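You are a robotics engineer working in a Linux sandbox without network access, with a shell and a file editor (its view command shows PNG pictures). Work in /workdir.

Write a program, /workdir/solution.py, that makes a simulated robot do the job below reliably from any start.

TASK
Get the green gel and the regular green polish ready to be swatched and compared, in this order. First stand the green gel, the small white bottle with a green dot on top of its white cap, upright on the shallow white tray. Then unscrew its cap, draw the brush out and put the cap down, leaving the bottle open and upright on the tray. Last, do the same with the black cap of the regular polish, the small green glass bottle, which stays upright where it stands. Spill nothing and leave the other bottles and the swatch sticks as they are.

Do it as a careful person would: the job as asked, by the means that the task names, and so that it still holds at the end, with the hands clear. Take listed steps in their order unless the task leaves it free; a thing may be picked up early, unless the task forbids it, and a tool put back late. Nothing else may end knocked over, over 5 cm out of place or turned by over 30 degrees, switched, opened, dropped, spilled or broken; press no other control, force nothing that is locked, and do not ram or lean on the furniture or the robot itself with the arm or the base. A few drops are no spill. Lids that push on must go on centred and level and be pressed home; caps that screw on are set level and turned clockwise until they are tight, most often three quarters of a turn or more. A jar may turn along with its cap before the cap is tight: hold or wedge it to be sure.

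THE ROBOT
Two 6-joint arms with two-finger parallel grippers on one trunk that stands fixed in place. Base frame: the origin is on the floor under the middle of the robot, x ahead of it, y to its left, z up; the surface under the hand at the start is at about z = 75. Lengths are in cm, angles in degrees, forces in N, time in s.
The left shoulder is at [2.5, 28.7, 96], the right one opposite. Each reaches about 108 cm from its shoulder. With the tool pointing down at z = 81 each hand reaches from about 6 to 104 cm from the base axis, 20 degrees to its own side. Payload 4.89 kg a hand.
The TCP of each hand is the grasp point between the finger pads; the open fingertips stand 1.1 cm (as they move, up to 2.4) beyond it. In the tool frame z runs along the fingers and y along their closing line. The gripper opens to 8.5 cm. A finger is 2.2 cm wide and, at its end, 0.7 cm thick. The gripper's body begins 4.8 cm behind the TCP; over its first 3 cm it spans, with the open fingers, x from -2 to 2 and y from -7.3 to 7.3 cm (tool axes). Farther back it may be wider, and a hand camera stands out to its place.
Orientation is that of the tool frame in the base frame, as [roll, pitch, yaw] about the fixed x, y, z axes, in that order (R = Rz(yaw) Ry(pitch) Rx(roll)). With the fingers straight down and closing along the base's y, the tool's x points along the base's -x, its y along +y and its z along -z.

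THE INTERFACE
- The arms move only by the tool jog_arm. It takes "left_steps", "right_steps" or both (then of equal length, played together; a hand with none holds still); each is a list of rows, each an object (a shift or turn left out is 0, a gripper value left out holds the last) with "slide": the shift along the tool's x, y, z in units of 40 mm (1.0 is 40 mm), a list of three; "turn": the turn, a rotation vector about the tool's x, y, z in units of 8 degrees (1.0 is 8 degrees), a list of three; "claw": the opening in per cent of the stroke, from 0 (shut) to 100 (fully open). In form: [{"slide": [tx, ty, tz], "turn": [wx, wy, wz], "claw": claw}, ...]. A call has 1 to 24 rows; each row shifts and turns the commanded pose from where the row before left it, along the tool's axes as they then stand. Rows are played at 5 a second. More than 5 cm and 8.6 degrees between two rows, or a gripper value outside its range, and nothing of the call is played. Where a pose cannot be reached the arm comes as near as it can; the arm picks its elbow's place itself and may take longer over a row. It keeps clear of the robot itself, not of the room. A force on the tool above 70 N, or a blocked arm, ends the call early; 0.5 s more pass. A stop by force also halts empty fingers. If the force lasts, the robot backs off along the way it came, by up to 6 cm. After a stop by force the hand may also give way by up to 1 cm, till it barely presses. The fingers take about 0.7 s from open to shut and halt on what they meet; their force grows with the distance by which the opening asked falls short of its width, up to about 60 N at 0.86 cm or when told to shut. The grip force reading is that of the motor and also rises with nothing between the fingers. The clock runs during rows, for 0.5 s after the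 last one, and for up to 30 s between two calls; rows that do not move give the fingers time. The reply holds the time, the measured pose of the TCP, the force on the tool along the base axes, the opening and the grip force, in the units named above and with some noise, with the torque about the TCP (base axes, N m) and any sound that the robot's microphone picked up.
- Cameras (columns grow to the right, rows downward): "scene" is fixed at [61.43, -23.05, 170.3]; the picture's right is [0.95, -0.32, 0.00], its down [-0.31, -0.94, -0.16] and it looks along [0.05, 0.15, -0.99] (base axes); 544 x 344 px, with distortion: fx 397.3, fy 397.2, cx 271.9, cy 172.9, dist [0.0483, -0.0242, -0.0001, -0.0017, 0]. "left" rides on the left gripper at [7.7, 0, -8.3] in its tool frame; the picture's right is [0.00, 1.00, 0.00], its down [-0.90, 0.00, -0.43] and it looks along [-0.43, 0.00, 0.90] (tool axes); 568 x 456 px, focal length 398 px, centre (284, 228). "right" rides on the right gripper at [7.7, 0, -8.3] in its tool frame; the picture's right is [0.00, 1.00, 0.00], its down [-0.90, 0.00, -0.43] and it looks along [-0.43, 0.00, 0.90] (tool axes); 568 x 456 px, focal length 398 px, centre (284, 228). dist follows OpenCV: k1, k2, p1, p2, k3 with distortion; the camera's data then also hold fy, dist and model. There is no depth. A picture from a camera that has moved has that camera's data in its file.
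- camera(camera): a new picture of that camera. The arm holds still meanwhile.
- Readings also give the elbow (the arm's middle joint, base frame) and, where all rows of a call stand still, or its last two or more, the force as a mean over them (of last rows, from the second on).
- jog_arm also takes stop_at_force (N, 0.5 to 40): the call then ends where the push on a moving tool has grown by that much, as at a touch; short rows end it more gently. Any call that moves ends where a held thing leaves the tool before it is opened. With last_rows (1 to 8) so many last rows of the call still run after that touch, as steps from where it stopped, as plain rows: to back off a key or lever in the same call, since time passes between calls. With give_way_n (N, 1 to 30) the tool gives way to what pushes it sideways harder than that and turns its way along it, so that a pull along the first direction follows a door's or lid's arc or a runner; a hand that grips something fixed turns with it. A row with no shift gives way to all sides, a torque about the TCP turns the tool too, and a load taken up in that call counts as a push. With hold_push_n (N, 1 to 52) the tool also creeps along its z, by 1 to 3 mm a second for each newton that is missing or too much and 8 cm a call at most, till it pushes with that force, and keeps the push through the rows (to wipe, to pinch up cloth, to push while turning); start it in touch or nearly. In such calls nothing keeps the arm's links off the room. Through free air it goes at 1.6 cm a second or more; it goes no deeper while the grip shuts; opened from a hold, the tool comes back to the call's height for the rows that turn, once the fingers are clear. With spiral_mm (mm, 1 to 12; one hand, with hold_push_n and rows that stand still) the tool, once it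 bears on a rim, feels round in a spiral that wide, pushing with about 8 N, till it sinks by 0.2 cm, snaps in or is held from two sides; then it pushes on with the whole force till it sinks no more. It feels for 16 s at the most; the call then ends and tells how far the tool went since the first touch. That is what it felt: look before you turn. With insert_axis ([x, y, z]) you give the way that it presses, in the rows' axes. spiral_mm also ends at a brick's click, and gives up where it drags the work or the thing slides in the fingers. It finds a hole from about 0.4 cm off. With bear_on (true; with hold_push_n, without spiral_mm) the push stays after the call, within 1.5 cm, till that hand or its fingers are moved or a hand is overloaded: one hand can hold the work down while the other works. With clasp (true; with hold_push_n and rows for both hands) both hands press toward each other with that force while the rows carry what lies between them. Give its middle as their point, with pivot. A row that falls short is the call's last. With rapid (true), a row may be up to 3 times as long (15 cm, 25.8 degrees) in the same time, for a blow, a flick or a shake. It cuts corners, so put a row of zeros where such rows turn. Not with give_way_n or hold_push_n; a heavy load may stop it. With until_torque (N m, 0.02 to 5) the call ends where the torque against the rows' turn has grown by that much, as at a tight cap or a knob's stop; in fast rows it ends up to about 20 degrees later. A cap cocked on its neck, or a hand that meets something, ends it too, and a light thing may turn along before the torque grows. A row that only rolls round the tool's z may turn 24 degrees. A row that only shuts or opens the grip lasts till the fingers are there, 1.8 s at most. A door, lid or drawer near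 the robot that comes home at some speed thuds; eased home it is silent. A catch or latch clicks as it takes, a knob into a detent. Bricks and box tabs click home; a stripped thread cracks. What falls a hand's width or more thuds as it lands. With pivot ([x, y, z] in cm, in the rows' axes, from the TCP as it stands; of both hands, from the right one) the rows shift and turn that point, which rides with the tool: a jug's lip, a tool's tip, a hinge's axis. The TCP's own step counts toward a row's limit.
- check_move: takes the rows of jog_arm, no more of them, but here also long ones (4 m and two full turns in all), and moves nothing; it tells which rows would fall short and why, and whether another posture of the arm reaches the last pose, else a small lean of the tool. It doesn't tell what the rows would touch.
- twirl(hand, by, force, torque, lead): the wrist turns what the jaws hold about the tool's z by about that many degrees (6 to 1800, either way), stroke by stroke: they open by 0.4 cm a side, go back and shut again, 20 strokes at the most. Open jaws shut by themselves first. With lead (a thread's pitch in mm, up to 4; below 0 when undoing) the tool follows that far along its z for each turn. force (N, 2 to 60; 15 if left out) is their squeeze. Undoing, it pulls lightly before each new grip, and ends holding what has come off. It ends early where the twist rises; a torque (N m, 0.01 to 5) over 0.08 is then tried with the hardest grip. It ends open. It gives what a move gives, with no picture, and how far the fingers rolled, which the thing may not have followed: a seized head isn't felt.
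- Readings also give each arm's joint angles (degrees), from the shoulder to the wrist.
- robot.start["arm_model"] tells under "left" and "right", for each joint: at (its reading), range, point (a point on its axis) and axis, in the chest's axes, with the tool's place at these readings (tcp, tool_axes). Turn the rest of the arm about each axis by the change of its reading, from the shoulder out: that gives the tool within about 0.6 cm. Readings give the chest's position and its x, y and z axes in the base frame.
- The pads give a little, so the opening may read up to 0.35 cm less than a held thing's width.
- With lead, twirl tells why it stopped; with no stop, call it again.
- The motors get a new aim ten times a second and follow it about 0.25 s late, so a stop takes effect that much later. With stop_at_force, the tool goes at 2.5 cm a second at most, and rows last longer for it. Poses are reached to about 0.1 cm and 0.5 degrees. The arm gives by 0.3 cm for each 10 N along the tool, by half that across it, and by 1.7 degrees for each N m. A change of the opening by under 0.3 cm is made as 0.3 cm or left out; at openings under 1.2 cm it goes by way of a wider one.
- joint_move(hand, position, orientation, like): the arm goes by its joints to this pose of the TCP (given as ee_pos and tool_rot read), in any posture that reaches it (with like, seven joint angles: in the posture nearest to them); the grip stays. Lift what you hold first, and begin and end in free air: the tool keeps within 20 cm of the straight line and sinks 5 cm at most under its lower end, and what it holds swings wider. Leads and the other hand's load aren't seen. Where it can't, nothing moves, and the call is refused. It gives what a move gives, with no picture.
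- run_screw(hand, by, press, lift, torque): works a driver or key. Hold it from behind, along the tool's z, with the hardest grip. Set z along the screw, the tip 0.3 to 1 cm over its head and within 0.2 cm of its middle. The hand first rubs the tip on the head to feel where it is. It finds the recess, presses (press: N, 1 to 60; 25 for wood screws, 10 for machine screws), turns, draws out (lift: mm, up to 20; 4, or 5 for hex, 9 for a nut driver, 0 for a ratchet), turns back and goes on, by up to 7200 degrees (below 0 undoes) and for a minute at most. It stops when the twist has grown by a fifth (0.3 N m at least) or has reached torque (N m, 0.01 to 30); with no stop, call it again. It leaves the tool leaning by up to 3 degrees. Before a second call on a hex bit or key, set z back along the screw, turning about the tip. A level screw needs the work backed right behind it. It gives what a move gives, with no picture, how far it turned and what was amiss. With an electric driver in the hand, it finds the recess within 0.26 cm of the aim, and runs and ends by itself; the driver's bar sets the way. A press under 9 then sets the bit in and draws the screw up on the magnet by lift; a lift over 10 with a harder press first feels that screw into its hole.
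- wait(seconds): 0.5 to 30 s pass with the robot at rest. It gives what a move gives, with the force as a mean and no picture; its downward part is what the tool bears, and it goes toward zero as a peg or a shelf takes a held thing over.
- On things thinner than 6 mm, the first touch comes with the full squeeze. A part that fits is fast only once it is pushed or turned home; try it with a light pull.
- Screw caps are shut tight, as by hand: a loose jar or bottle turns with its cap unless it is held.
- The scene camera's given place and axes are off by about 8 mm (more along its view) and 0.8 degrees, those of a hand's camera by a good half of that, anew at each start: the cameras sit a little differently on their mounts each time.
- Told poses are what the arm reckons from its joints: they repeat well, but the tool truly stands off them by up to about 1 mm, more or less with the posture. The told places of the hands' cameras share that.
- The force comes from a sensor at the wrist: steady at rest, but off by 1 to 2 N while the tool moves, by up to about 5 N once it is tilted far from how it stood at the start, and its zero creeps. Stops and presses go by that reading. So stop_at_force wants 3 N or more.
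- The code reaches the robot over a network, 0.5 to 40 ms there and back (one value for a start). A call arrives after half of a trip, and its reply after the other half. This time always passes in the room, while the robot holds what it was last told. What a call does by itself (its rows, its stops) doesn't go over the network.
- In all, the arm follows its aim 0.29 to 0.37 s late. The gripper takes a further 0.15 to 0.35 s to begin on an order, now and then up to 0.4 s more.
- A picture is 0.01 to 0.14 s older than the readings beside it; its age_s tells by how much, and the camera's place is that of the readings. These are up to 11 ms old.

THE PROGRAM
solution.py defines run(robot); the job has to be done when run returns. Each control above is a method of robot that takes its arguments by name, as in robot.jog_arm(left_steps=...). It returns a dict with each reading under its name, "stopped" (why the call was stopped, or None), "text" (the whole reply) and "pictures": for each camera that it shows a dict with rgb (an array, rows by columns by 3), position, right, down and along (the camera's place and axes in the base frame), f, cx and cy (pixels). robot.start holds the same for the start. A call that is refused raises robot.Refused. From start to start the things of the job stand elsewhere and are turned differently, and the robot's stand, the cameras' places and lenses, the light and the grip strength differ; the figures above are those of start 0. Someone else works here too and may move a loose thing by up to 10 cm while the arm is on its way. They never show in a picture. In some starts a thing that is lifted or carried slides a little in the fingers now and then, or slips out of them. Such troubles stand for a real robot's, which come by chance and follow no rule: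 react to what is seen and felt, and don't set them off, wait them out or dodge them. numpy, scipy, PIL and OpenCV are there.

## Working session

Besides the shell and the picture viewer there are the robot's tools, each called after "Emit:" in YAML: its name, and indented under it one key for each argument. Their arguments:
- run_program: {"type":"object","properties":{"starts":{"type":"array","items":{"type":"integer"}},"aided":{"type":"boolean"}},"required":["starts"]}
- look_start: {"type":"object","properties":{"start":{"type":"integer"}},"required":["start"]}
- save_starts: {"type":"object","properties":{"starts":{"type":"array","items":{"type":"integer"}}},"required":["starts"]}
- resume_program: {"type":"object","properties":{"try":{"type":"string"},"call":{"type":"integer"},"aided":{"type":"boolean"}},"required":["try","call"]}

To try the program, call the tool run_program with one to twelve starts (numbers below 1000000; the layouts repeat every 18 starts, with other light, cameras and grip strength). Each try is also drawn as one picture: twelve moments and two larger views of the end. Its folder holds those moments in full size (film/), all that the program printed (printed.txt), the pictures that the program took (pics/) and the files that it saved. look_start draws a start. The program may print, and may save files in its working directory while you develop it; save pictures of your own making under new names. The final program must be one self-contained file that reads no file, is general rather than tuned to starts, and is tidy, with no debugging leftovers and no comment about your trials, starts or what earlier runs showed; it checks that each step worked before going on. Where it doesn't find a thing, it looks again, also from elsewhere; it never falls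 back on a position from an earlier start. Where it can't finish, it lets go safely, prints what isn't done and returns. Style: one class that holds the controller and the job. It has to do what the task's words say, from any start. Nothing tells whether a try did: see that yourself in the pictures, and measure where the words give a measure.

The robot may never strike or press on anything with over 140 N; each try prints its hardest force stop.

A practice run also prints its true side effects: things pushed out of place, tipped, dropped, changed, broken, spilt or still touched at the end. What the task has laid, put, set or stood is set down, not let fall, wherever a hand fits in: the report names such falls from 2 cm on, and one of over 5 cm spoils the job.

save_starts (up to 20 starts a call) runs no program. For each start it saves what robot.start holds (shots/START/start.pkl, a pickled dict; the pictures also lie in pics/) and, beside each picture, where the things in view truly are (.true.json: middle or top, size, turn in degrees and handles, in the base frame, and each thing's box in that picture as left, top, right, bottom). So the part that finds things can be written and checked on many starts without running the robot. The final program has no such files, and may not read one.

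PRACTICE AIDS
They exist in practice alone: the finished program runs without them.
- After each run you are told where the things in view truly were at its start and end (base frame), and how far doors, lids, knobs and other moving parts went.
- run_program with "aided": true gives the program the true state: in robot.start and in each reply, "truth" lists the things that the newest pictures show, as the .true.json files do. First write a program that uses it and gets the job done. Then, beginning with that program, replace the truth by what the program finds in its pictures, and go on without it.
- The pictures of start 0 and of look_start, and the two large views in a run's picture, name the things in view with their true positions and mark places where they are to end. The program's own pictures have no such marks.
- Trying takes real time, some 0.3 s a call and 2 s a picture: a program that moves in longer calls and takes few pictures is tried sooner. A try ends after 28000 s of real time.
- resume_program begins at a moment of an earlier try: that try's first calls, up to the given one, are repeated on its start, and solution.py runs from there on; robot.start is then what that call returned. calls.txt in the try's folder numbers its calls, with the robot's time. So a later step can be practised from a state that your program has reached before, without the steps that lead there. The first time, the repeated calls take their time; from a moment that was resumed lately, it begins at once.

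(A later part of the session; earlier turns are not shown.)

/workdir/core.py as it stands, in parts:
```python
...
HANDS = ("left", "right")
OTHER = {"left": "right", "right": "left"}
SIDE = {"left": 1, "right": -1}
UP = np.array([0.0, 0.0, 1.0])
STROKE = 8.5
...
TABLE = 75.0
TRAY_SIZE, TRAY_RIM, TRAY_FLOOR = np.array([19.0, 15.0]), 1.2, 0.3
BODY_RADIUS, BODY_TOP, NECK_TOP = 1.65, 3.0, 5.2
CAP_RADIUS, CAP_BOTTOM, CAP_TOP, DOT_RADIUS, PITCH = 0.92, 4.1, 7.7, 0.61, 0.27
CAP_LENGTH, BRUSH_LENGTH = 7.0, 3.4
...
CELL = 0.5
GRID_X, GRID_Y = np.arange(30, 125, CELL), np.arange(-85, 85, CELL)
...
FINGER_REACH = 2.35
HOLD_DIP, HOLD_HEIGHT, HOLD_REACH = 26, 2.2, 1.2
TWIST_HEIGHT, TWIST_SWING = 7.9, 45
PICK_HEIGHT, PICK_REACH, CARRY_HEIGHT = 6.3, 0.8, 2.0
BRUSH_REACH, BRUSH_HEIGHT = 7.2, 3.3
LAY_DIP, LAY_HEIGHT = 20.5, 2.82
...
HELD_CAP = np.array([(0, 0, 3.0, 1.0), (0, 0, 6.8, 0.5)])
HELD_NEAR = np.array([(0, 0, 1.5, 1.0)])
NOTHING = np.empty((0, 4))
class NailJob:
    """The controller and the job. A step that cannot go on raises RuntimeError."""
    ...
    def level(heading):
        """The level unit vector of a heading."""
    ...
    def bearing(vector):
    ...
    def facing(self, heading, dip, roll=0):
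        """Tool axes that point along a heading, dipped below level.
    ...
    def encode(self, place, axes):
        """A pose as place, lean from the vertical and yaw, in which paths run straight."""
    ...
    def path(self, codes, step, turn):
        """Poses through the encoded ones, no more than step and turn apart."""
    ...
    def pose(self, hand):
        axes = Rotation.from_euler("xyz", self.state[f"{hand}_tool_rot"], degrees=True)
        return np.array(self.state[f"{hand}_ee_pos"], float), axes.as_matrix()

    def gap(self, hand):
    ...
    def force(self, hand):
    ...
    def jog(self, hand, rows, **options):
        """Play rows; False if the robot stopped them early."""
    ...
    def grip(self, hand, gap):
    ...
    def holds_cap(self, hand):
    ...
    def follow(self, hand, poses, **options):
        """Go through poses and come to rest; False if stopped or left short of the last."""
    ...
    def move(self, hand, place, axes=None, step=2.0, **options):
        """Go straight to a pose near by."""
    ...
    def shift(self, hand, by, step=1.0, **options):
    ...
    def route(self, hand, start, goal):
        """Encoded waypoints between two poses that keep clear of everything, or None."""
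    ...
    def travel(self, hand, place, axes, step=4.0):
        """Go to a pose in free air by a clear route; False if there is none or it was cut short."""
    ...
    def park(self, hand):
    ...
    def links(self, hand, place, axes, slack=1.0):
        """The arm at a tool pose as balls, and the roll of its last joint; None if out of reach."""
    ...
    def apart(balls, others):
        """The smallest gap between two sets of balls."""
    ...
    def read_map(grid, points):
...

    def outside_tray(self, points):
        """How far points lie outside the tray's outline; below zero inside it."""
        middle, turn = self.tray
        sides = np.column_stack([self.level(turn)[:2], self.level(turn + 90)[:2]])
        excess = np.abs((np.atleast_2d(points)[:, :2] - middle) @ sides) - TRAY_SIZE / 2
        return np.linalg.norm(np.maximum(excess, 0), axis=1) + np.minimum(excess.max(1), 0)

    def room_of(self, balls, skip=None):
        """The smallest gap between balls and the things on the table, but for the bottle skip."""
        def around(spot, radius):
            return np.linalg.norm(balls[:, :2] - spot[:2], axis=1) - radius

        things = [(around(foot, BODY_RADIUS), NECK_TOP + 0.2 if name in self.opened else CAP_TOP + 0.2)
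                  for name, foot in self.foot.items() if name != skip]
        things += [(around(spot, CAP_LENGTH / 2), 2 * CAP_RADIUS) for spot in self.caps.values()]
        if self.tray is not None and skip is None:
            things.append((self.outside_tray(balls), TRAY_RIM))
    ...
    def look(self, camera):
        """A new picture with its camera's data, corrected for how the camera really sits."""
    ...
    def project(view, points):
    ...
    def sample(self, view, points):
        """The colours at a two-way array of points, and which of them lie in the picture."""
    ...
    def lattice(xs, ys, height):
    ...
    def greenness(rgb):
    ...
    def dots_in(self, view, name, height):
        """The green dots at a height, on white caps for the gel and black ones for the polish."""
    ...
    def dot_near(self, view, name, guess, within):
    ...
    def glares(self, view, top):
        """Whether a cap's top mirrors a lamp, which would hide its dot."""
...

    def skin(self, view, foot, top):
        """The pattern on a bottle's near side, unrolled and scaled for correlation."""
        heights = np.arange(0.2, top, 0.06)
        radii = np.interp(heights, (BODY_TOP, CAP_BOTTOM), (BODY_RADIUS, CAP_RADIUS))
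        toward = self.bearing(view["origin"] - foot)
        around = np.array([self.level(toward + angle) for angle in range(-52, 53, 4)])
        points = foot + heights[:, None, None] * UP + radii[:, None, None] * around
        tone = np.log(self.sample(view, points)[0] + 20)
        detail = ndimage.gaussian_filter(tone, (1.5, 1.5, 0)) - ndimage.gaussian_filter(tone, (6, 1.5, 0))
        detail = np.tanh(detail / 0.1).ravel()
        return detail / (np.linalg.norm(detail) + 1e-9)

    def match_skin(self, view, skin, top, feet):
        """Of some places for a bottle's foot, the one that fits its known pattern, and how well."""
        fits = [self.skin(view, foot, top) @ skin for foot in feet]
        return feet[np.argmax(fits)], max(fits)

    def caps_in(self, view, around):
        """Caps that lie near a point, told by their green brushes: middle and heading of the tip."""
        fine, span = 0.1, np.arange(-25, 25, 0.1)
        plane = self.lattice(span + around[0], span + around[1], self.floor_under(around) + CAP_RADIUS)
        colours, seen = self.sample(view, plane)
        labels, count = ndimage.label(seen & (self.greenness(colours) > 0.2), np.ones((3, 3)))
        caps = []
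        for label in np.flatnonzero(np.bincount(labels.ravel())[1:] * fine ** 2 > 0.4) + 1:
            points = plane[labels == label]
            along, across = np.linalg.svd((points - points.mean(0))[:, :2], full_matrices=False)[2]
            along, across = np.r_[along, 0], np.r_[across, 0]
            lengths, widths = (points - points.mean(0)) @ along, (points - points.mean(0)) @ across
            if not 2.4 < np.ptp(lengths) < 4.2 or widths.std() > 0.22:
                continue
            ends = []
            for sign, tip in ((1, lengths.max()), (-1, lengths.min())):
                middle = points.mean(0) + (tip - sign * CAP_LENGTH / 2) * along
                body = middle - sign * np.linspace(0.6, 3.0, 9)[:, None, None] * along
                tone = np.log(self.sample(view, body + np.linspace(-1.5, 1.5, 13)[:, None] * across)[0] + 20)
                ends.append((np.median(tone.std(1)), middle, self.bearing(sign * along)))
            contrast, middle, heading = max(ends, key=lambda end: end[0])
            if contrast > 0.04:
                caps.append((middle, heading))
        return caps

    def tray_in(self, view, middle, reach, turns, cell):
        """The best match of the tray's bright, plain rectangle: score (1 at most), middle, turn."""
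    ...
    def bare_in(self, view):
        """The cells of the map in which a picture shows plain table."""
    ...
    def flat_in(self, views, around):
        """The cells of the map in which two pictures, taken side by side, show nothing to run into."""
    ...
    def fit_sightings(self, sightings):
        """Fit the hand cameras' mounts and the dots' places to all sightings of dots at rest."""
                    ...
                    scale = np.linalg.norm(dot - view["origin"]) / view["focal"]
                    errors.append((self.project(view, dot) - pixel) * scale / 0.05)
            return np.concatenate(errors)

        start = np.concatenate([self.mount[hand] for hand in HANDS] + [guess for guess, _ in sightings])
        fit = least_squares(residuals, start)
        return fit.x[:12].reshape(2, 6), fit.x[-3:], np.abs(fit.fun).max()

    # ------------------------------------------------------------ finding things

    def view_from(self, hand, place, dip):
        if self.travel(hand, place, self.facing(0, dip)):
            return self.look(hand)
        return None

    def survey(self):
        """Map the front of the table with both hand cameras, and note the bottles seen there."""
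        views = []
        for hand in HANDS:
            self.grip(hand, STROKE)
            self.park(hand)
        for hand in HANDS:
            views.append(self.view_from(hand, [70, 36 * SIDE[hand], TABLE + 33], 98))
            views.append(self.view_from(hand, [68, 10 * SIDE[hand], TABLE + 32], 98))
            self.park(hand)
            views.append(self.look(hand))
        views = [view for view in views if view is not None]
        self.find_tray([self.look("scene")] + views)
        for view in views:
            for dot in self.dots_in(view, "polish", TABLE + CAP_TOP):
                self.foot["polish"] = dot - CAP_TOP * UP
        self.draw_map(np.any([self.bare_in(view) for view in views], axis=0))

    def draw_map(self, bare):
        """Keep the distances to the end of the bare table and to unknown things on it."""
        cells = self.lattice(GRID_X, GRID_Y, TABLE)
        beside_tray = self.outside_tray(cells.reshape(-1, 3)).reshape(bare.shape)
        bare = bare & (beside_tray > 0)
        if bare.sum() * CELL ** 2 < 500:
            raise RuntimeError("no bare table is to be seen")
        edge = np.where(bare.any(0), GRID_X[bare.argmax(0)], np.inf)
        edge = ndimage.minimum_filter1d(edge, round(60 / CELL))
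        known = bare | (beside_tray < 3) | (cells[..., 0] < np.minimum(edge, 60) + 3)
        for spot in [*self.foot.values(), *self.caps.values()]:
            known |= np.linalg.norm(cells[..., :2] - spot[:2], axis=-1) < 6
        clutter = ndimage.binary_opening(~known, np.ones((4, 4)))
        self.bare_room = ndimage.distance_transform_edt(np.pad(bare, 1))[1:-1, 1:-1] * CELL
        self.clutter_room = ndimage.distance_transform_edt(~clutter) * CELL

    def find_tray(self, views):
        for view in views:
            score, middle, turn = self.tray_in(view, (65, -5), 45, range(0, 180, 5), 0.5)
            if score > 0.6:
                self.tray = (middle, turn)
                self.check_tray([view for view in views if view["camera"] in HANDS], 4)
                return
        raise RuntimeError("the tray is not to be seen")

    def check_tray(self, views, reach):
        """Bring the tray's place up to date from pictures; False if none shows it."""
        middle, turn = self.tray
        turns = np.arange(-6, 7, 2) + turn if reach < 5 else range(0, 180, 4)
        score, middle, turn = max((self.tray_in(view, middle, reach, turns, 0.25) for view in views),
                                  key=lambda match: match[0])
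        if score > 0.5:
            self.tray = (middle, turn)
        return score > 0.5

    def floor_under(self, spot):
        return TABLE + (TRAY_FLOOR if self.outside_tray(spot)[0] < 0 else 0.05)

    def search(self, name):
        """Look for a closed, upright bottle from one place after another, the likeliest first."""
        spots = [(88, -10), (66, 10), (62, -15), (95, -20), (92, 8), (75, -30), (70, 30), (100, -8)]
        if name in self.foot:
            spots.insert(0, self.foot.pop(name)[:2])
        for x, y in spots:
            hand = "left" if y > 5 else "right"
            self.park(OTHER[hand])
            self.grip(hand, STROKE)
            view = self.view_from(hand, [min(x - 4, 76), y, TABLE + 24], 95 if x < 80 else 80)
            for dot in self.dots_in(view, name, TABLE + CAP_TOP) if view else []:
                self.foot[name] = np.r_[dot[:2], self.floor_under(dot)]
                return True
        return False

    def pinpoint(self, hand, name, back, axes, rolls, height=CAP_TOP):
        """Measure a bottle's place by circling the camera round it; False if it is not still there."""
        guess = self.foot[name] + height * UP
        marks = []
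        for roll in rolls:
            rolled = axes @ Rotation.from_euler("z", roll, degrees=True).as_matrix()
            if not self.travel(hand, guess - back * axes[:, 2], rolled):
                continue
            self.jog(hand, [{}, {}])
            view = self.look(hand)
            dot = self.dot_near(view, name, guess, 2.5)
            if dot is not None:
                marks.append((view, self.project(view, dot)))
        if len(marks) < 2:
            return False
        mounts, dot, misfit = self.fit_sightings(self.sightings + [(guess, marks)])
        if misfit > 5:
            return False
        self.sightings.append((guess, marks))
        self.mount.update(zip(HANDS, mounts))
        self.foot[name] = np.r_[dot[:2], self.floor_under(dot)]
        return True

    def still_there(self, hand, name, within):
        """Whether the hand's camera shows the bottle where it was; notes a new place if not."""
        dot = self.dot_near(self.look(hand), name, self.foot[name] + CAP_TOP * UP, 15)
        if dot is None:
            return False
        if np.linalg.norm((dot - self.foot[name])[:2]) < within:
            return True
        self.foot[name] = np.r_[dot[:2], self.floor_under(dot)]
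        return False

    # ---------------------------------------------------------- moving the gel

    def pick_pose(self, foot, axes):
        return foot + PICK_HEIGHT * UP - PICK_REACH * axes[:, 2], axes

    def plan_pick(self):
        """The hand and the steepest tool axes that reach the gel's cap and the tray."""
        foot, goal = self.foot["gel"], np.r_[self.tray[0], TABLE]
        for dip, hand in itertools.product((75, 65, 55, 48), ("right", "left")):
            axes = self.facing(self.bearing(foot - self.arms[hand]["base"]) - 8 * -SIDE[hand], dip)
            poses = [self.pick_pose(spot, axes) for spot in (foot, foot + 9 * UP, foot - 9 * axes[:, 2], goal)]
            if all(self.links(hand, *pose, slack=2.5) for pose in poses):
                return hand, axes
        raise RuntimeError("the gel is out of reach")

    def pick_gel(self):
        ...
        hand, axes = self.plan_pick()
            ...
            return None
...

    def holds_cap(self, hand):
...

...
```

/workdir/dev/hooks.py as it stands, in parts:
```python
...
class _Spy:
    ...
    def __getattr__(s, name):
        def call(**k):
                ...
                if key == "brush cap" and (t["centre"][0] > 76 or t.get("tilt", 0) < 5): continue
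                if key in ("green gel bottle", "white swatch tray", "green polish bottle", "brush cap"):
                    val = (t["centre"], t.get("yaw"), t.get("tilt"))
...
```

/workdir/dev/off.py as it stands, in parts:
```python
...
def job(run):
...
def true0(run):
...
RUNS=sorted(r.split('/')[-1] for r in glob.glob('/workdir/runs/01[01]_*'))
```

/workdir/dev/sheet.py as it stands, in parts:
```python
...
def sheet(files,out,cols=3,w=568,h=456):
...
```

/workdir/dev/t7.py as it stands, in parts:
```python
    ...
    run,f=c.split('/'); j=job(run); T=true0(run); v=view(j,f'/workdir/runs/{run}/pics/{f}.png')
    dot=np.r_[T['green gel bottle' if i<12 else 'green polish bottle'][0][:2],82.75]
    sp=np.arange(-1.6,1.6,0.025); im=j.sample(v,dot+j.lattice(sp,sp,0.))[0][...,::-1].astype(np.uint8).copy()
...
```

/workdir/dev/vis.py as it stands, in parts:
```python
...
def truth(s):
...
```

View /workdir/dev/s.png

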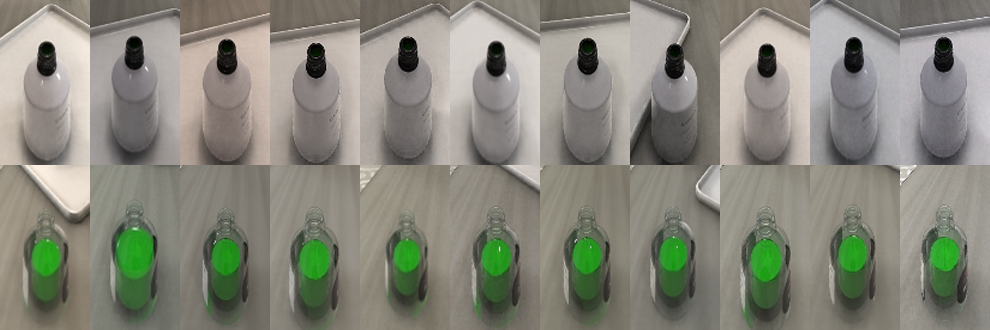

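```bash
cd /workdir && python3 - <<'E'
s=open('core.py').read()
s=s[:s.index('    # ------------------------------------------------------------ finding things')]
a,b=s.index('    def match_skin(self'),s.index('    def caps_in(self')
s=s[:a]+'''    def stands_open(self, view, name):
        """Whether a picture shows the gel's black neck on its body, or the polish with no black cap."""
        toward = self.bearing(view["origin"] - self.foot[name])

        def patch(low, high, left, right):
            points = (self.foot[name] + 0.6 * self.level(toward) + np.linspace(low, high, 9)[:, None, None] * UP
                      + np.linspace(left, right, 9)[:, None] * self.level(toward + 90))
            return self.sample(view, points)[0]

        body, neck, beside = patch(1.5, 3.0, -0.5, 0.5), patch(4.5, 5.7, -0.7, 0.7), patch(4.5, 5.7, -3, 3)
        if name == "gel":
            return np.percentile(neck, 25) < 0.5 * np.median(body)
        return np.median(self.greenness(body)) > 0.15 and np.median(neck) > 0.55 * np.percentile(beside, 60)

'''+s[b:]
s=s.replace('''    def skin(self, view, foot, top):
        """The pattern on a bottle's near side, unrolled and scaled for correlation."""
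        heights = np.arange(0.2, top, 0.06)
''','''    def skin(self, view, foot):
        """The pattern on a bottle's near side, unrolled and scaled for correlation."""
        heights = np.arange(0.2, NECK_TOP, 0.06)
''')
s=s.replace('''        fine, span = 0.1, np.arange(-25, 25, 0.1)
''','''        fine = 0.1
        span = np.arange(-25, 25, fine)
''').replace('labels, count = ndimage.label(seen & (self.greenness(colours) > 0.2), np.ones((3, 3)))','labels = ndimage.label(seen & (self.greenness(colours) > 0.2), np.ones((3, 3)))[0]')
s=s.replace('''    def outside_tray(self''','''    def way(self, cost, start, goal):
        """The cheapest way over the map between two points, as points at height 0, 1 cm apart."""
        points = self.lattice(GRID_X, GRID_Y, 0.0).reshape(-1, 3)
        index = np.arange(cost.size).reshape(cost.shape)
        first, second = np.hstack([np.reshape(pair, (2, -1)) for pair in (
            (index[:-1], index[1:]), (index[:, :-1], index[:, 1:]),
            (index[:-1, :-1], index[1:, 1:]), (index[:-1, 1:], index[1:, :-1]))])
        weights = np.linalg.norm(points[first] - points[second], axis=1) * (cost.flat[first] + cost.flat[second])
        here, end = (self.beside(points, spot).argmin() for spot in (start, goal))
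        graph = csr_matrix((weights, (first, second)), (cost.size, cost.size))
        onward = csgraph.dijkstra(graph, directed=False, indices=end, return_predecessors=True)[1]
        way = [start * [1, 1, 0]] * 5
        while here != end:
            way.append(points[here])
            here = onward[here]
        way = ndimage.uniform_filter1d(np.array(way + [goal * [1, 1, 0]] * 5), 9, axis=0, mode="nearest")
        covered = np.r_[0, np.cumsum(np.linalg.norm(np.diff(way, axis=0), axis=1))]
        marks = np.linspace(0, covered[-1], int(covered[-1]) + 2)
        return np.column_stack([np.interp(marks, covered, values) for values in way.T])

    @staticmethod
    def beside(points, spot):
        """The level distances of points from a spot."""
        return np.linalg.norm(np.asarray(points)[..., :2] - spot[:2], axis=-1)

    def outside_tray(self''')
s=s.replace('''        excess = np.abs((np.atleast_2d(points)[:, :2] - middle) @ sides) - TRAY_SIZE / 2
        return np.linalg.norm(np.maximum(excess, 0), axis=1) + np.minimum(excess.max(1), 0)
''','''        excess = np.abs((points[..., :2] - middle) @ sides) - TRAY_SIZE / 2
        return np.linalg.norm(np.maximum(excess, 0), axis=-1) + np.minimum(excess.max(-1), 0)
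''')
s=s.replace('''        def around(spot, radius):
            return np.linalg.norm(balls[:, :2] - spot[:2], axis=1) - radius

        things = [(around(foot, BODY_RADIUS), NECK_TOP + 0.2 if name in self.opened else CAP_TOP + 0.2)
                  for name, foot in self.foot.items() if name != skip]
        things += [(around(spot, CAP_LENGTH / 2), 2 * CAP_RADIUS) for spot in self.caps.values()]
''','''        things = [(self.beside(balls, foot) - BODY_RADIUS, 0.2 + (NECK_TOP if name in self.opened else CAP_TOP))
                  for name, foot in self.foot.items() if name != skip]
        things += [(self.beside(balls, spot) - CAP_LENGTH / 2, 2 * CAP_RADIUS) for spot in self.caps.values()]
''')
s+='''    # ------------------------------------------------------------ finding things

    def view_from(self, hand, place, dip):
        """A picture from above a place; None if the hand does not get there."""
        return self.look(hand) if self.travel(hand, place, self.facing(0, dip)) else None

    def survey(self):
        """Look over the front of the table for the tray, the polish and bare places."""
        views = []
        for hand in HANDS:
            self.grip(hand, STROKE)
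            self.park(hand)
        for hand in HANDS:
            views.append(self.view_from(hand, [59, 14 * SIDE[hand], TABLE + 33], 98))
            self.park(hand)
            views.append(self.look(hand))
        views = [view for view in views if view is not None]
        self.find_tray([self.look("scene")] + views)
        for view in views:
            for dot in self.dots_in(view, "polish", TABLE + CAP_TOP):
                self.foot["polish"] = dot - CAP_TOP * UP
        self.bare = np.any([self.bare_in(view) for view in views], axis=0)
        if self.bare.sum() * CELL ** 2 < 500:
            raise RuntimeError("no bare table is to be seen")
        self.draw_map()

    def draw_map(self):
        """Keep the distances to the end of the bare table, of all open ground, and to unknown things."""
        cells = self.lattice(GRID_X, GRID_Y, TABLE)
        beside_tray = self.outside_tray(cells)
        bare = (self.bare | ndimage.binary_closing(self.bare, np.ones((4, 4)))) & (beside_tray > 0)
        edge = ndimage.minimum_filter1d(np.where(bare.any(0), GRID_X[bare.argmax(0)], np.inf), round(60 / CELL))
        off_table = cells[..., 0] < np.minimum(edge, 60) + 1
        ground = bare | (beside_tray < 3)
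        for spot in [*self.foot.values(), *self.caps.values()]:
            near = self.beside(cells, spot) < 6
            if ground[near].mean() > 0.3:
                ground |= near
        clutter = ndimage.binary_opening(~(ground | ndimage.binary_dilation(off_table, iterations=4)), np.ones((4, 4)))
        self.bare_room, self.ground_room, self.clutter_room = (
            ndimage.distance_transform_edt(mask) * CELL for mask in (bare, ground & ~off_table, ~clutter))

    def find_tray(self, views):
        """Find the tray in any of the pictures, then measure it in those of the hands."""
        for view in views:
            score, middle, turn = self.tray_in(view, (65, -5), 45, range(0, 180, 5), 0.5)
            if score > 0.55:
                self.tray = (middle, turn)
                self.follow_tray([view for view in views if view["camera"] in HANDS], 4, turn + np.arange(-6, 7, 2))
                return
        raise RuntimeError("the tray is not to be seen")

    def follow_tray(self, views, reach, turns):
        """Bring the tray's place up to date from pictures that show it well enough."""
        score, middle, turn = max((self.tray_in(view, self.tray[0], reach, turns, 0.25) for view in views),
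                                  key=lambda match: match[0])
        if score > 0.5:
            self.tray = (middle, turn)

    def floor_under(self, spot):
        return TABLE + (TRAY_FLOOR if self.outside_tray(spot) < 0 else 0.05)

    def locate(self, name):
        """Survey the table, then look for a closed bottle from place after place, the likeliest first."""
        self.survey()
        spots = [(88, -10), (66, 10), (62, -15), (95, -20), (92, 8), (75, -30), (70, 30), (100, -8), (55, 0)]
        if name in self.foot:
            last = self.foot.pop(name)
            spots = [last[:2], last[:2] + [-7, 7]] + spots
        for x, y in spots:
            hand = "left" if y > 5 else "right"
            self.park(OTHER[hand])
            view = self.view_from(hand, [min(x - 4, 76), y, TABLE + 24], 95 if x < 80 else 80)
            for dot in self.dots_in(view, name, TABLE + CAP_TOP) if view else []:
                self.foot[name] = np.r_[dot[:2], self.floor_under(dot)]
                self.draw_map()
                return
        raise RuntimeError(f"the {name} is not to be seen standing anywhere")

    def pinpoint(self, hand, name, back, axes, rolls):
        """Measure a bottle's place by circling the camera round it; False if it is not still there."""
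        guess = self.foot[name] + CAP_TOP * UP
        stations = [(back, roll) for roll in rolls] + [(back + 4, roll * 0.6) for roll in rolls]
        marks = []
        for distance, roll in stations:
            rolled = axes @ Rotation.from_euler("z", roll, degrees=True).as_matrix()
            if len(marks) < len(rolls) and self.travel(hand, guess - distance * axes[:, 2], rolled):
                view = self.look(hand)
                dot = self.dot_near(view, name, guess, 2.5)
                if dot is not None:
                    marks.append((view, self.project(view, dot)))
        if len(marks) < 2:
            return False
        mounts, dot, misfit = self.fit_sightings(self.sightings + [(guess, marks)])
        if misfit > 5:
            return False
        self.sightings.append((guess, marks))
        self.mount.update(zip(HANDS, mounts))
        self.foot[name] = np.r_[dot[:2], self.floor_under(dot)]
        return True

    def still_there(self, hand, name):
        """Whether the hand's camera shows a closed bottle where it was measured."""
        view, top = self.look(hand), self.foot[name] + CAP_TOP * UP
        dot = self.dot_near(view, name, top, 15)
        if dot is None:
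            return self.glares(view, top)
        sight = dot - view["origin"]
        return np.linalg.norm(np.cross(dot - top, sight)) < 0.75 * np.linalg.norm(sight)

    # ---------------------------------------------------------- moving the gel

    @staticmethod
    def pick_place(foot, axes):
        return foot + PICK_HEIGHT * UP - PICK_REACH * axes[:, 2]

    def plan_pick(self):
        """The hand and the steepest tool axes that reach the gel's cap and the tray."""
        foot, goal = self.foot["gel"], np.r_[self.tray[0], TABLE]
        for dip, hand in itertools.product((75, 65, 55, 48), ("right", "left")):
            axes = self.facing(self.bearing(foot - self.arms[hand]["base"]) + 8 * SIDE[hand], dip)
            spots = (foot, foot + 9 * UP, foot - 9 * axes[:, 2], goal)
            if all(self.links(hand, self.pick_place(spot, axes), axes, slack=2.5) for spot in spots):
                return hand, axes
        raise RuntimeError("the gel is out of reach")

    def plan_carry(self, flat, goal):
        """The way of the gel's foot to a goal: low, and over the tops of things only where it must."""
        cells, foot = self.lattice(GRID_X, GRID_Y, TABLE), self.foot["gel"]
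        ground = self.ground_room > 0
        room = ndimage.distance_transform_edt(ground | flat | (self.beside(cells, foot) < 2.6)) * CELL
        cost = np.where(ground, 1.0, 4.0)
        if "polish" in self.foot:
            to_polish = self.beside(cells, self.foot["polish"])
            room = np.minimum(room, to_polish - BODY_RADIUS)
            cost += np.maximum(8 - to_polish, 0) ** 2
        way = self.way(cost + 10 * np.maximum(3.5 - room, 0) ** 2, foot, goal)
        tight = np.flatnonzero((self.read_map(room, way) < BODY_RADIUS + 0.3) & (self.beside(way, foot) > 1.5))
        low = way + (TABLE + CARRY_HEIGHT) * UP
        if not tight.size:
            return list(low[:-1:3]) + [low[-1]]
        past = min(tight[-1] + 3, len(way) - 1)
        high = way + (TABLE + CAP_TOP + 1.5) * UP
        return [high[0], high[past]] + list(low[past:-1:3]) + [low[-1]]

    def pick_gel(self, hand, axes):
        """Take the gel by its cap; False if it is not there any more."""
        if not self.pinpoint(hand, "gel", 8, axes, (-55, 55, 0)):
            return False
        place = self.pick_place(self.foot["gel"], axes)
        self.grip(hand, 3.6)
        if (self.travel(hand, place - 8 * axes[:, 2], axes) and self.move(hand, place - 4.5 * axes[:, 2], axes)
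                and self.still_there(hand, "gel") and self.move(hand, place, axes, 1.0, stop_at_force=5)):
            self.grip(hand, 0)
            if self.holds_cap(hand):
                return True
            self.grip(hand, 3.6)
        self.move(hand, place - 9 * axes[:, 2], axes)
        return False

    def carry_gel(self, hand, flat):
        """Carry the held gel toward the tray's middle in short legs, for as long as it hangs right.

        Returns the hand's place as seen from the bottle's foot.
        """
        way = self.plan_carry(flat, np.r_[self.tray[0], TABLE])
        place, axes = self.pose(hand)
        grasp = place - self.foot["gel"]
        skin, slid = self.skin(self.look(hand), self.foot["gel"]), 0.0
        drops = np.arange(-0.3, 3.2, 0.1)
        for spot in way:
            if not self.move(hand, spot + grasp, axes, 1.5):
                break
            view, foot = self.look(hand), self.pose(hand)[0] - grasp
            drop = drops[np.argmax([self.skin(view, foot - drop * UP) @ skin for drop in drops])]
            skin, grasp, slid = self.skin(view, foot - drop * UP), grasp + drop * UP, slid + drop
            over_ground = spot[2] < TABLE + CAP_TOP and abs(self.outside_tray(spot) + 0.4) > BODY_RADIUS + 1
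            if slid > 0.5 and over_ground:
                break
            if drop > 0.2:
                self.move(hand, spot + grasp, axes)
        return grasp

    def set_down(self, hand, grasp):
        """Lower the held gel till it stands on level ground, and let go of it."""
        place, axes = self.pose(hand)
        for step in (0, 0), (3.5, 0), (-3.5, 0), (0, 3.5):
            foot = place - grasp + [*step, 0]
            self.move(hand, foot + grasp, axes)
            foot[2] = self.floor_under(foot)
            self.move(hand, foot + grasp - 0.6 * UP, axes, 0.15, stop_at_force=3)
            if (self.pose(hand)[0] - grasp)[2] < foot[2] + 0.6:
                break
            self.shift(hand, CARRY_HEIGHT * UP)
        else:
            raise RuntimeError("the gel finds no level ground")
        self.grip(hand, 3.6)

    def move_gel(self):
        """One go at taking the gel to the tray."""
        hand, axes = self.plan_pick()
        self.park(OTHER[hand])
        x, y, _ = self.foot["gel"]
        pair = [self.view_from(hand, [min(x - 16, 82), y + side, TABLE + 22], 90) for side in (-4, 4)]
        flat = self.flat_in(pair, (x, y)) if all(pair) else np.zeros_like(self.bare)
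        if not self.pick_gel(hand, axes):
            return
        self.load[hand] = HELD_NEAR
        grasp = self.carry_gel(hand, flat)
        held = self.holds_cap(hand)
        if held:
            self.set_down(hand, grasp)
        self.load[hand] = NOTHING
        foot = self.pose(hand)[0] - grasp
        self.foot["gel"] = np.r_[foot[:2], self.floor_under(foot)]
        self.shift(hand, -9 * axes[:, 2] if held else 9 * UP, 1.5)

    def stand_gel(self):
        for _ in range(10):
            self.locate("gel")
            if self.outside_tray(self.foot["gel"]) < -5:
                return
            self.move_gel()
        raise RuntimeError("the gel does not get onto the tray")

    # -------------------------------------------------------- opening a bottle

    def hold_poses(self, foot, heading):
        """The holding hand's poses: above and behind the bottle, behind it, and at it."""
        axes = self.facing(heading, HOLD_DIP, 180)
        place = foot + HOLD_HEIGHT * UP - HOLD_REACH * axes[:, 2]
        back = -self.level(heading)
        return [(place + offset, axes) for offset in (7 * back + 9 * UP, 5 * back + 2 * UP, 0 * UP)]

    def twist_poses(self, foot, heading, roll):
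        """The twisting hand's poses along its stroke at the cap, and drawn up."""
        return [(foot + (TWIST_HEIGHT + lift) * UP, self.facing(heading, 90, roll + swing))
                for lift, swing in ((0, TWIST_SWING), (0, 0), (0, -TWIST_SWING), (7, 0))]

    def plan_opening(self, name):
        """The holding hand, its heading and the other hand's roll that leave the most room."""
        foot, plans = self.foot[name], []
        for holder, heading, roll in itertools.product(HANDS, range(-180, 180, 10), (0, 180)):
            awkward = abs((heading + 85 * SIDE[holder] + 180) % 360 - 180)
            hold, twist = self.hold_poses(foot, heading), self.twist_poses(foot, heading, roll)
            if awkward > 60 or not self.links(holder, *hold[0]):
                continue
            room = min(self.room(holder, hold[1:], skip=name, partner=twist[1]),
                       self.room(OTHER[holder], twist, skip=name, partner=hold[-1]) + 1.5)
            if room > -1.5:
                plans.append((min(room, 3) - awkward / 60 - roll / 600, holder, heading, roll))
        if not plans:
            raise RuntimeError(f"the two hands cannot both reach the {name}")
        return max(plans)[1:]

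    def take_hold(self, name, holder, heading):
        """Hold a bottle's body from the side; False if it is not there any more."""
        self.park(OTHER[holder])
        self.grip(holder, 6.5)
        outward = self.bearing(self.foot[name] - self.arms[holder]["base"])
        dip = next((dip for dip in (90, 75, 60) if self.links(
            holder, self.foot[name] + 20 * UP, self.facing(outward, dip), slack=2)), 50)
        if not self.pinpoint(holder, name, 8, self.facing(outward, dip), np.array([60, 0, -60]) * SIDE[holder]):
            return False
        above, behind, at = self.hold_poses(self.foot[name], heading)
        if not (self.travel(holder, *above) and self.still_there(holder, name)):
            return False
        if (self.move(holder, *behind) and self.still_there(holder, name)
                and self.move(holder, *at, 1.0, stop_at_force=6)):
            self.grip(holder, 0)
            if abs(self.gap(holder) - 2 * BODY_RADIUS) < 0.4:
                return True
            self.grip(holder, 6.5)
        self.move(holder, *behind)
        self.move(holder, *above)
        return False

    def release(self, name, holder, heading):
        """Let go of the opened bottle, back away and see that it stands."""
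        above, behind, _ = self.hold_poses(self.foot[name], heading)
        self.grip(holder, 3.8)
        self.grip(holder, 6.5)
        stands = False
        for pose in (behind, above):
            self.move(holder, *pose, 1.0)
            stands = stands or self.stands_open(self.look(holder), name)
        self.park(holder)
        if not stands:
            raise RuntimeError(f"the {name} is not seen to stand open")

    def pull_force(self, hand, by):
        """How much harder the cap holds the hand back after a small lift."""
        before = self.force(hand)[2]
        self.jog(hand, [{"slide": [0, 0, -by / 4]}, {}, {}, {}])
        return before - self.force(hand)[2]

    def unscrew(self, hand):
        """Turn the cap stroke by stroke until a light pull lifts it; False if the fingers lose it."""
        def swing(angle, count, rise=0.0):
            return [{"turn": [0, 0, angle / count / 8], "slide": [0, 0, -rise / count / 4]}] * count

        self.jog(hand, swing(TWIST_SWING, 3))
        for _ in range(16):
            self.grip(hand, 0)
            if abs(self.gap(hand) - 2 * CAP_RADIUS) > 0.45:
                return False
            if not self.jog(hand, swing(-2 * TWIST_SWING, 8, PITCH * TWIST_SWING / 180) + [{}, {}, {}]):
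                return False
            lifted = 0.0
            while self.pull_force(hand, 0.3) < 2:
                lifted += 0.3
                if lifted > 0.5:
                    return self.jog(hand, swing(TWIST_SWING, 6) + [{}, {}])
            self.jog(hand, [{"slide": [0, 0, (lifted + 0.3) / 4]}, {"claw": 100 * 3.0 / STROKE}])
            self.jog(hand, swing(2 * TWIST_SWING, 5))
        raise RuntimeError("the cap does not come off")

    def draw_cap(self, name, hand, axes):
        """Unscrew the held bottle's cap and draw its brush out; False if the cap falls beside it."""
        self.grip(hand, 3.6)
        self.pinpoint(hand, name, 7, axes, (-TWIST_SWING, TWIST_SWING, 0))
        place = self.foot[name] + TWIST_HEIGHT * UP
        if not self.travel(hand, place + 7 * UP, axes):
            raise RuntimeError(f"the {hand} hand finds no way to the {name}'s cap")
        for _ in range(4):
            self.move(hand, place + 3.5 * UP, axes)
            if (self.move(hand, place, axes, 1.0, stop_at_force=5) and self.unscrew(hand)
                    and self.move(hand, place + 7 * UP, axes, 0.5, stop_at_force=8) and self.holds_cap(hand)):
                return True
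            self.grip(hand, 3.6)
            self.move(hand, np.r_[self.pose(hand)[0][:2], place[2] + 7])
            if not any(self.move(hand, place + 7 * UP, axes @ Rotation.from_euler("z", roll, True).as_matrix())
                       and self.dot_near(self.look(hand), name, place, 1.5) is not None for roll in (0, 40)):
                return False
        raise RuntimeError(f"the {name}'s cap does not come out")

    # ------------------------------------------------------- putting a cap down

    def free_spots(self, near, margin):
        """Places for a cap on bare table, the best first: close by, roomy and out of the hands' way."""
        spots = self.lattice(GRID_X[::4], GRID_Y[::4], TABLE).reshape(-1, 3)
        free = self.read_map(self.bare_room, spots)
        cost = self.beside(spots, near) + 5 * np.maximum(9 - free, 0)
        for name, foot in self.foot.items():
            free = np.minimum(free, self.beside(spots, foot) - 3)
            cost += 5 * np.maximum((10 if name in self.opened else 16) - self.beside(spots, foot), 0)
        for spot in self.caps.values():
            free = np.minimum(free, self.beside(spots, spot) - 3)
        return [spots[index] for index in np.argsort(cost) if free[index] > margin]

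    def cap_way(self, start, goal):
        """A way for a cap that keeps away from the bottles, the other cap and the table's edge."""
        cells, room = self.lattice(GRID_X, GRID_Y, TABLE), self.ground_room
        for spot in [*self.foot.values(), *self.caps.values()]:
            if self.beside(start, spot) > 2:
                room = np.minimum(room, self.beside(cells, spot) - BODY_RADIUS)
        return self.way(1 + np.maximum(7 - room, 0) ** 2, start, goal)

    def plan_laying(self, hand, name):
        """A spot for the held cap, poses that carry it there low and tilt it, and the pose that lays it."""
        place, axes = self.pose(hand)
        start = self.encode(place + BRUSH_REACH * axes[:, 2], axes)
        for margin, wanted in ((5.5, 1.5), (4, 0.7)):
            wanted = min(wanted, self.room(hand, [(place, axes)], slack=0) - 0.3)
            for spot, veer in itertools.product(self.free_spots(place, margin), (0, 15, -15, 30, -30, 50, 70)):
                axes_down = self.facing(-SIDE[hand] * (90 + veer), LAY_DIP, 180)
                tip = spot + CAP_LENGTH / 2 * self.level(-SIDE[hand] * (90 + veer))
                down = (np.r_[(tip - BRUSH_REACH * axes_down[:, 2])[:2], TABLE + LAY_HEIGHT], axes_down)
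                if self.room(hand, [down]) < margin / 3:
                    continue
                way = self.cap_way(place, tip)[::2]
                way[:, 2] = np.interp(self.beside(way, self.foot[name]), (4, 9), (start[2], TABLE + BRUSH_HEIGHT))
                end = self.encode(tip + BRUSH_HEIGHT * UP, axes_down)
                end[5] = start[5] + (end[5] - start[5] + 180) % 360 - 180
                tips = self.path([np.r_[point, start[3:]] for point in way] + [end], 2.5, 7)
                poses = [(point - BRUSH_REACH * turned[:, 2], turned) for point, turned in tips]
                if self.room(hand, poses, wanted) >= wanted:
                    return spot, poses, down
        raise RuntimeError(f"there is no free place for the {name}'s cap")

    def lay_cap(self, hand, name):
        """Lay the drawn cap on the table; False if it slips from the fingers on the way."""
        spot, poses, (place, axes) = self.plan_laying(hand, name)
        arrived = self.follow(hand, poses)
        if not self.holds_cap(hand):
            return False
        if not arrived:
            raise RuntimeError(f"the {hand} hand does not get to the place for the cap")
        self.move(hand, place, axes, 0.3, stop_at_force=4)
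        self.grip(hand, 2.4)
        self.grip(hand, 4.0)
        self.shift(hand, 7 * UP - 2 * axes[:, 2], 1.5)
        cap = self.cap_near(self.look(hand), spot, 8)
        if cap:
            self.caps[name] = cap[0]
        return cap is not None

    def cap_near(self, view, spot, within):
        """The nearest cap that lies on open ground and is not yet known: middle and heading, or None."""
        known = [(other, 2.5) for other in self.foot.values()] + [(other, 3) for other in self.caps.values()]
        caps = [(middle, heading) for middle, heading in (self.caps_in(view, spot) if view else [])
                if self.beside(middle, spot) < within and self.read_map(self.clutter_room, middle)[0] > 0
                and all(self.beside(middle + 2 * self.level(heading), other) > gap for other, gap in known)]
        return min(caps, key=lambda cap: self.beside(cap[0], spot), default=None)

    def find_cap(self, near):
        """Look for a fallen cap from ever farther places; its middle and heading, or None."""
        for ahead, aside in ((0, 0), (0, -15), (0, 15), (10, 0), (-8, 0), (0, -35), (0, 35)):
            spot = near + [ahead, aside, 0]
            hand = "left" if spot[1] > 0 else "right"
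            self.park(OTHER[hand])
            self.grip(hand, STROKE)
            cap = self.cap_near(self.view_from(hand, [spot[0] + 2, spot[1], TABLE + 24], 100), spot, 25)
            if cap:
                return cap
        return None

    def fetch_cap(self, name, middle, heading):
        """Take a fallen cap up again, where a hand fits in, and set it down on a free spot."""
        floor = self.floor_under(middle)
        lift, self.caps[name] = 2.2 * UP, middle
        place = np.r_[(middle - BRUSH_LENGTH / 2 * self.level(heading))[:2], floor + FINGER_REACH + 0.3]
        for hand, roll in itertools.product(HANDS if middle[1] > 0 else HANDS[::-1], (0, 180)):
            axes = self.facing(heading, 90, roll)
            del self.caps[name]
            room = self.room(hand, [(place + 8 * UP, axes), (place, axes)], skip="tray")
            spots = self.free_spots(middle, 4)
            self.caps[name] = middle
            if room < 1 or not spots:
                continue
            self.park(OTHER[hand])
            if not self.travel(hand, place + 8 * UP, axes):
                continue
            del self.caps[name]
            cap = self.cap_near(self.look(hand), middle, 2)
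            self.caps[name] = middle
            if cap:
                place[:2] += (cap[0] - middle)[:2]
            self.grip(hand, 3.6)
            if self.move(hand, place + 4 * UP, axes) and self.move(hand, place, axes, 0.5, stop_at_force=4):
                self.grip(hand, 0)
                if self.holds_cap(hand):
                    way = self.cap_way(middle, spots[0]) + (place - middle) * [1, 1, 0] + (place + lift)[2] * UP
                    self.shift(hand, lift)
                    self.follow(hand, [(point, axes) for point in way])
                    if self.holds_cap(hand):
                        self.shift(hand, -lift - (floor - TABLE + 0.1) * UP, 0.2, stop_at_force=3)
                self.grip(hand, 3.6)
            self.shift(hand, 8 * UP, 1.5)
            spot = self.pose(hand)[0] + BRUSH_LENGTH / 2 * self.level(heading)
            del self.caps[name]
            cap = self.cap_near(self.look(hand), spot, 12)
            self.caps[name] = cap[0] if cap else spot
            self.park(hand)
            return

    # ------------------------------------------------------------------ the job

    def open_bottle(self, name):
        """Hold a bottle, take its cap off, put the cap down and let the bottle go."""
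        for attempt in range(5):
            if name == "polish":
                self.locate(name)
            elif attempt:
                self.stand_gel()
            holder, heading, roll = self.plan_opening(name)
            if self.take_hold(name, holder, heading):
                break
        else:
            raise RuntimeError(f"the hand gets no hold of the {name}")
        hand = OTHER[holder]
        drawn = self.draw_cap(name, hand, self.facing(heading, 90, roll))
        self.opened.add(name)
        self.load[hand] = HELD_CAP
        laid = drawn and self.lay_cap(hand, name)
        self.load[hand] = NOTHING
        place, axes = self.pose(hand)
        self.park(hand)
        self.release(name, holder, heading)
        if not laid:
            cap = self.find_cap(place + BRUSH_REACH * axes[:, 2])
            if cap:
                self.fetch_cap(name, *cap)
            else:
                self.doubts.append(f"the {name}'s cap is off, but not seen lying on the table")

    def let_go(self):
        """Lower whatever the hands carry till it touches, open them and draw them back."""
        for hand in sorted(HANDS, key=lambda hand: -self.pose(hand)[0][2]):
            if len(self.load[hand]):
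                self.shift(hand, (TABLE + LAY_HEIGHT - self.pose(hand)[0][2]) * UP, 0.3, stop_at_force=3)
                self.load[hand] = NOTHING
            if self.pose(hand)[0][2] < TABLE + 20:
                self.grip(hand, max(self.gap(hand), min(self.gap(hand) + 2, 5.5)))
                self.shift(hand, -8 * self.pose(hand)[1][:, 2])
                self.shift(hand, 12 * UP, 2.0)

    def run(self):
        steps = [("stand the green gel on the tray", self.stand_gel),
                 ("open the green gel", lambda: self.open_bottle("gel")),
                 ("open the green polish", lambda: self.open_bottle("polish"))]
        try:
            while steps:
                steps[0][1]()
                steps.pop(0)
        except (RuntimeError, self.robot.Refused) as error:
            print(f"Stopped, since {error}. Not done: {'; '.join(name for name, _ in steps)}.")
            self.let_go()
        else:
            print("Both bottles stand open, the gel on the tray.")
        for doubt in self.doubts:
            print(f"Not sure: {doubt}.")


def run(robot):
    NailJob(robot).run()
'''
open('core.py','w').write(s)
E
python3 -m py_compile core.py && wc -l core.py && cd dev && cat > t10.py <<'E'
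from off import *
from core import *
import time
from scipy.spatial.transform import Rotation
ims=[]
def put(j,hand,place,axes):
    j.state[f'{hand}_ee_pos']=place; j.state[f'{hand}_tool_rot']=Rotation.from_matrix(axes).as_euler('xyz',degrees=True)
def px(p): return (int((p[1]+85)*3),int((p[0]-30)*3))
import vis
for s in range(18):
    T=vis.truth(s); j=job('011_start18'); j.state={}; j.caps={}; j.opened=set(); j.load={h:NOTHING for h in HANDS}
    import re
    rr=[r for r in RUNS if int(r.split('start')[1])%18==s]
    tr=T['white swatch tray']; pol=np.r_[T['green polish bottle']['centre'][:2],75.05] if 'green polish bottle' in T else true0(rr[0])['green polish bottle'][0]*[1,1,0]+[0,0,75.05]
    j.tray=(np.array(tr['centre'][:2]),tr['yaw']); j.foot={'polish':pol,'gel':np.r_[j.tray[0],75.3]}
    c=j.lattice(GRID_X,GRID_Y,75.); j.bare=(c[...,0]>pol[0]-17)&(c[...,0]<pol[0]+9)&(np.abs(c[...,1])<80)&(j.beside(c,pol+[1,0,0])>2.5); j.draw_map()
    im=np.zeros(j.bare.shape+(3,),np.uint8); im[j.ground_room>0]=(90,90,90); im[j.bare_room>0]=(0,110,0); im=cv2.resize(im,None,fx=1.5,fy=1.5)
    out=f'{s} tray {j.tray[0]}'
    for name in ('gel','polish'):
        for h in HANDS: put(j,h,np.array([56,48*SIDE[h],108.]),j.facing(0,100))
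        try:
            t=time.time(); holder,heading,roll=j.plan_opening(name); hand=OTHER[holder]
            hp=j.hold_poses(j.foot[name],heading); ok1=j.route(holder,(j.foot[name]+15.7*UP,j.facing(0,90,-60*SIDE[holder])),hp[0]) is not None
            put(j,holder,*hp[-1]); top=(j.foot[name]+14.9*UP,j.facing(heading,90,roll)); ok2=j.route(hand,j.pose(hand),top) is not None
            put(j,hand,*top); j.opened.add(name); j.load[hand]=HELD_CAP
            out+=f' | {holder} {heading} {roll} {int(ok1)}{int(ok2)}'
            spot,poses,down=j.plan_laying(hand,name); j.caps[name]=spot; j.load[hand]=NOTHING
            ok3=j.route(hand,(down[0]+7*UP-2*down[1][:,2],down[1]),(np.array([56,48*SIDE[hand],108.]),j.facing(0,100))) is not None
            out+=f' spot {spot[:2]} hd {j.bearing(down[1][:,2]):.0f} {int(ok3)} {time.time()-t:.0f}s'
            cv2.polylines(im,[np.array([px(p+7.2*a[:,2]) for p,a in poses])],False,(255,255,0) if name=='gel' else (0,255,255))
            cv2.line(im,px(down[0]),px(down[0]-25*down[1][:,2]),(255,0,255)); cv2.circle(im,px(spot),3,(255,255,255),-1)
        except RuntimeError as e: out+=f' FAIL {e}'
        cv2.circle(im,px(j.foot[name]),5,(0,0,255),-1)
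    print(out); cv2.putText(im,str(s),(50,32),0,0.5,(255,255,255)); ims.append(im[20:170,45:465])
sheet(ims,'/workdir/dev/s.png',3,420,150)
E
python3 t10.py
```

```text
1070 core.py
0 tray [ 64.6 -22.6] | right 80 0 11 spot [60. -5.] hd -90 1 1s | left -80 0 11 spot [ 70. -39.] hd 90 1 1s
1 tray [67.5 -1.2] | right 90 0 11 spot [64. 29.] hd -90 1 0s | left -90 0 11 spot [ 62. -19.] hd 90 1 4s
2 tray [ 54.  -27.2] | right 70 0 11 spot [50. -5.] hd -90 1 1s | left -80 0 11 spot [ 60. -45.] hd 90 1 1s
3 tray [62.4 -6.3] | right 90 0 11 spot [64. 29.] hd -90 1 1s | left -90 0 11 spot [ 70. -21.] hd 90 1 0s
4 tray [ 62.5 -15.4] | right 80 0 11 spot [62. -1.] hd -90 1 0s | left -80 0 11 spot [ 70. -31.] hd 90 1 1s
5 tray [ 58.  -34.1] | left -110 0 01 spot [ 56. -53.] hd 60 1 0s | left -80 0 11 spot [60. -1.] hd 90 1 0s
6 tray [ 59.2 -26.2] | right 80 0 11 spot [56. -5.] hd -90 1 0s | left -80 0 11 spot [ 66. -43.] hd 75 1 1s
7 tray [ 56.7 -22.6] | right 80 0 11 spot [56. -5.] hd -90 1 0s | left -80 0 11 spot [ 66. -37.] hd 75 1 1s
8 tray [ 62.2 -11.4] | right 90 0 11 spot [60. 25.] hd -90 1 0s | left -90 0 11 spot [ 58. -29.] hd 90 1 0s
9 tray [ 54.7 -14.7] | right 80 0 11 spot [56.  1.] hd -90 1 0s | left -80 0 11 spot [ 66. -31.] hd 75 1 1s
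10 tray [53.6  0.9] | right 90 0 11 spot [54. 29.] hd -90 1 0s | left -90 180 11 spot [ 60. -17.] hd 90 1 0s
11 tray [52.5 -5. ] | right 90 0 11 spot [54. 25.] hd -90 1 0s | left -90 0 11 spot [ 60. -21.] hd 90 1 0s
12 tray [ 60.4 -35.5] | left -80 0 01 spot [ 58. -57.] hd 60 1 0s | left -80 0 11 spot [58. -3.] hd 90 1 0s
13 tray [ 59.2 -27.1] | right 80 0 11 spot [56. -5.] hd -90 1 0s | left -80 0 11 spot [ 66. -43.] hd 75 1 1s
14 tray [ 64.5 -11.2] | right 90 0 11 spot [64. 19.] hd -90 1 0s | left -90 0 11 spot [ 64. -31.] hd 90 1 0s
15 tray [ 59.5 -29.7] | right 80 0 11 spot [58. -5.] hd -90 1 0s | left -80 0 11 spot [ 66. -49.] hd 60 1 1s
16 tray [ 59.8 -17.6] | right 80 0 11 spot [56.  1.] hd -90 1 0s | left -80 0 11 spot [ 66. -35.] hd 75 1 1s
17 tray [ 69.4 -28.5] | left -70 0 01 spot [ 70. -47.] hd 75 1 0s | left -80 0 11 spot [64.  1.] hd 90 1 0s
```

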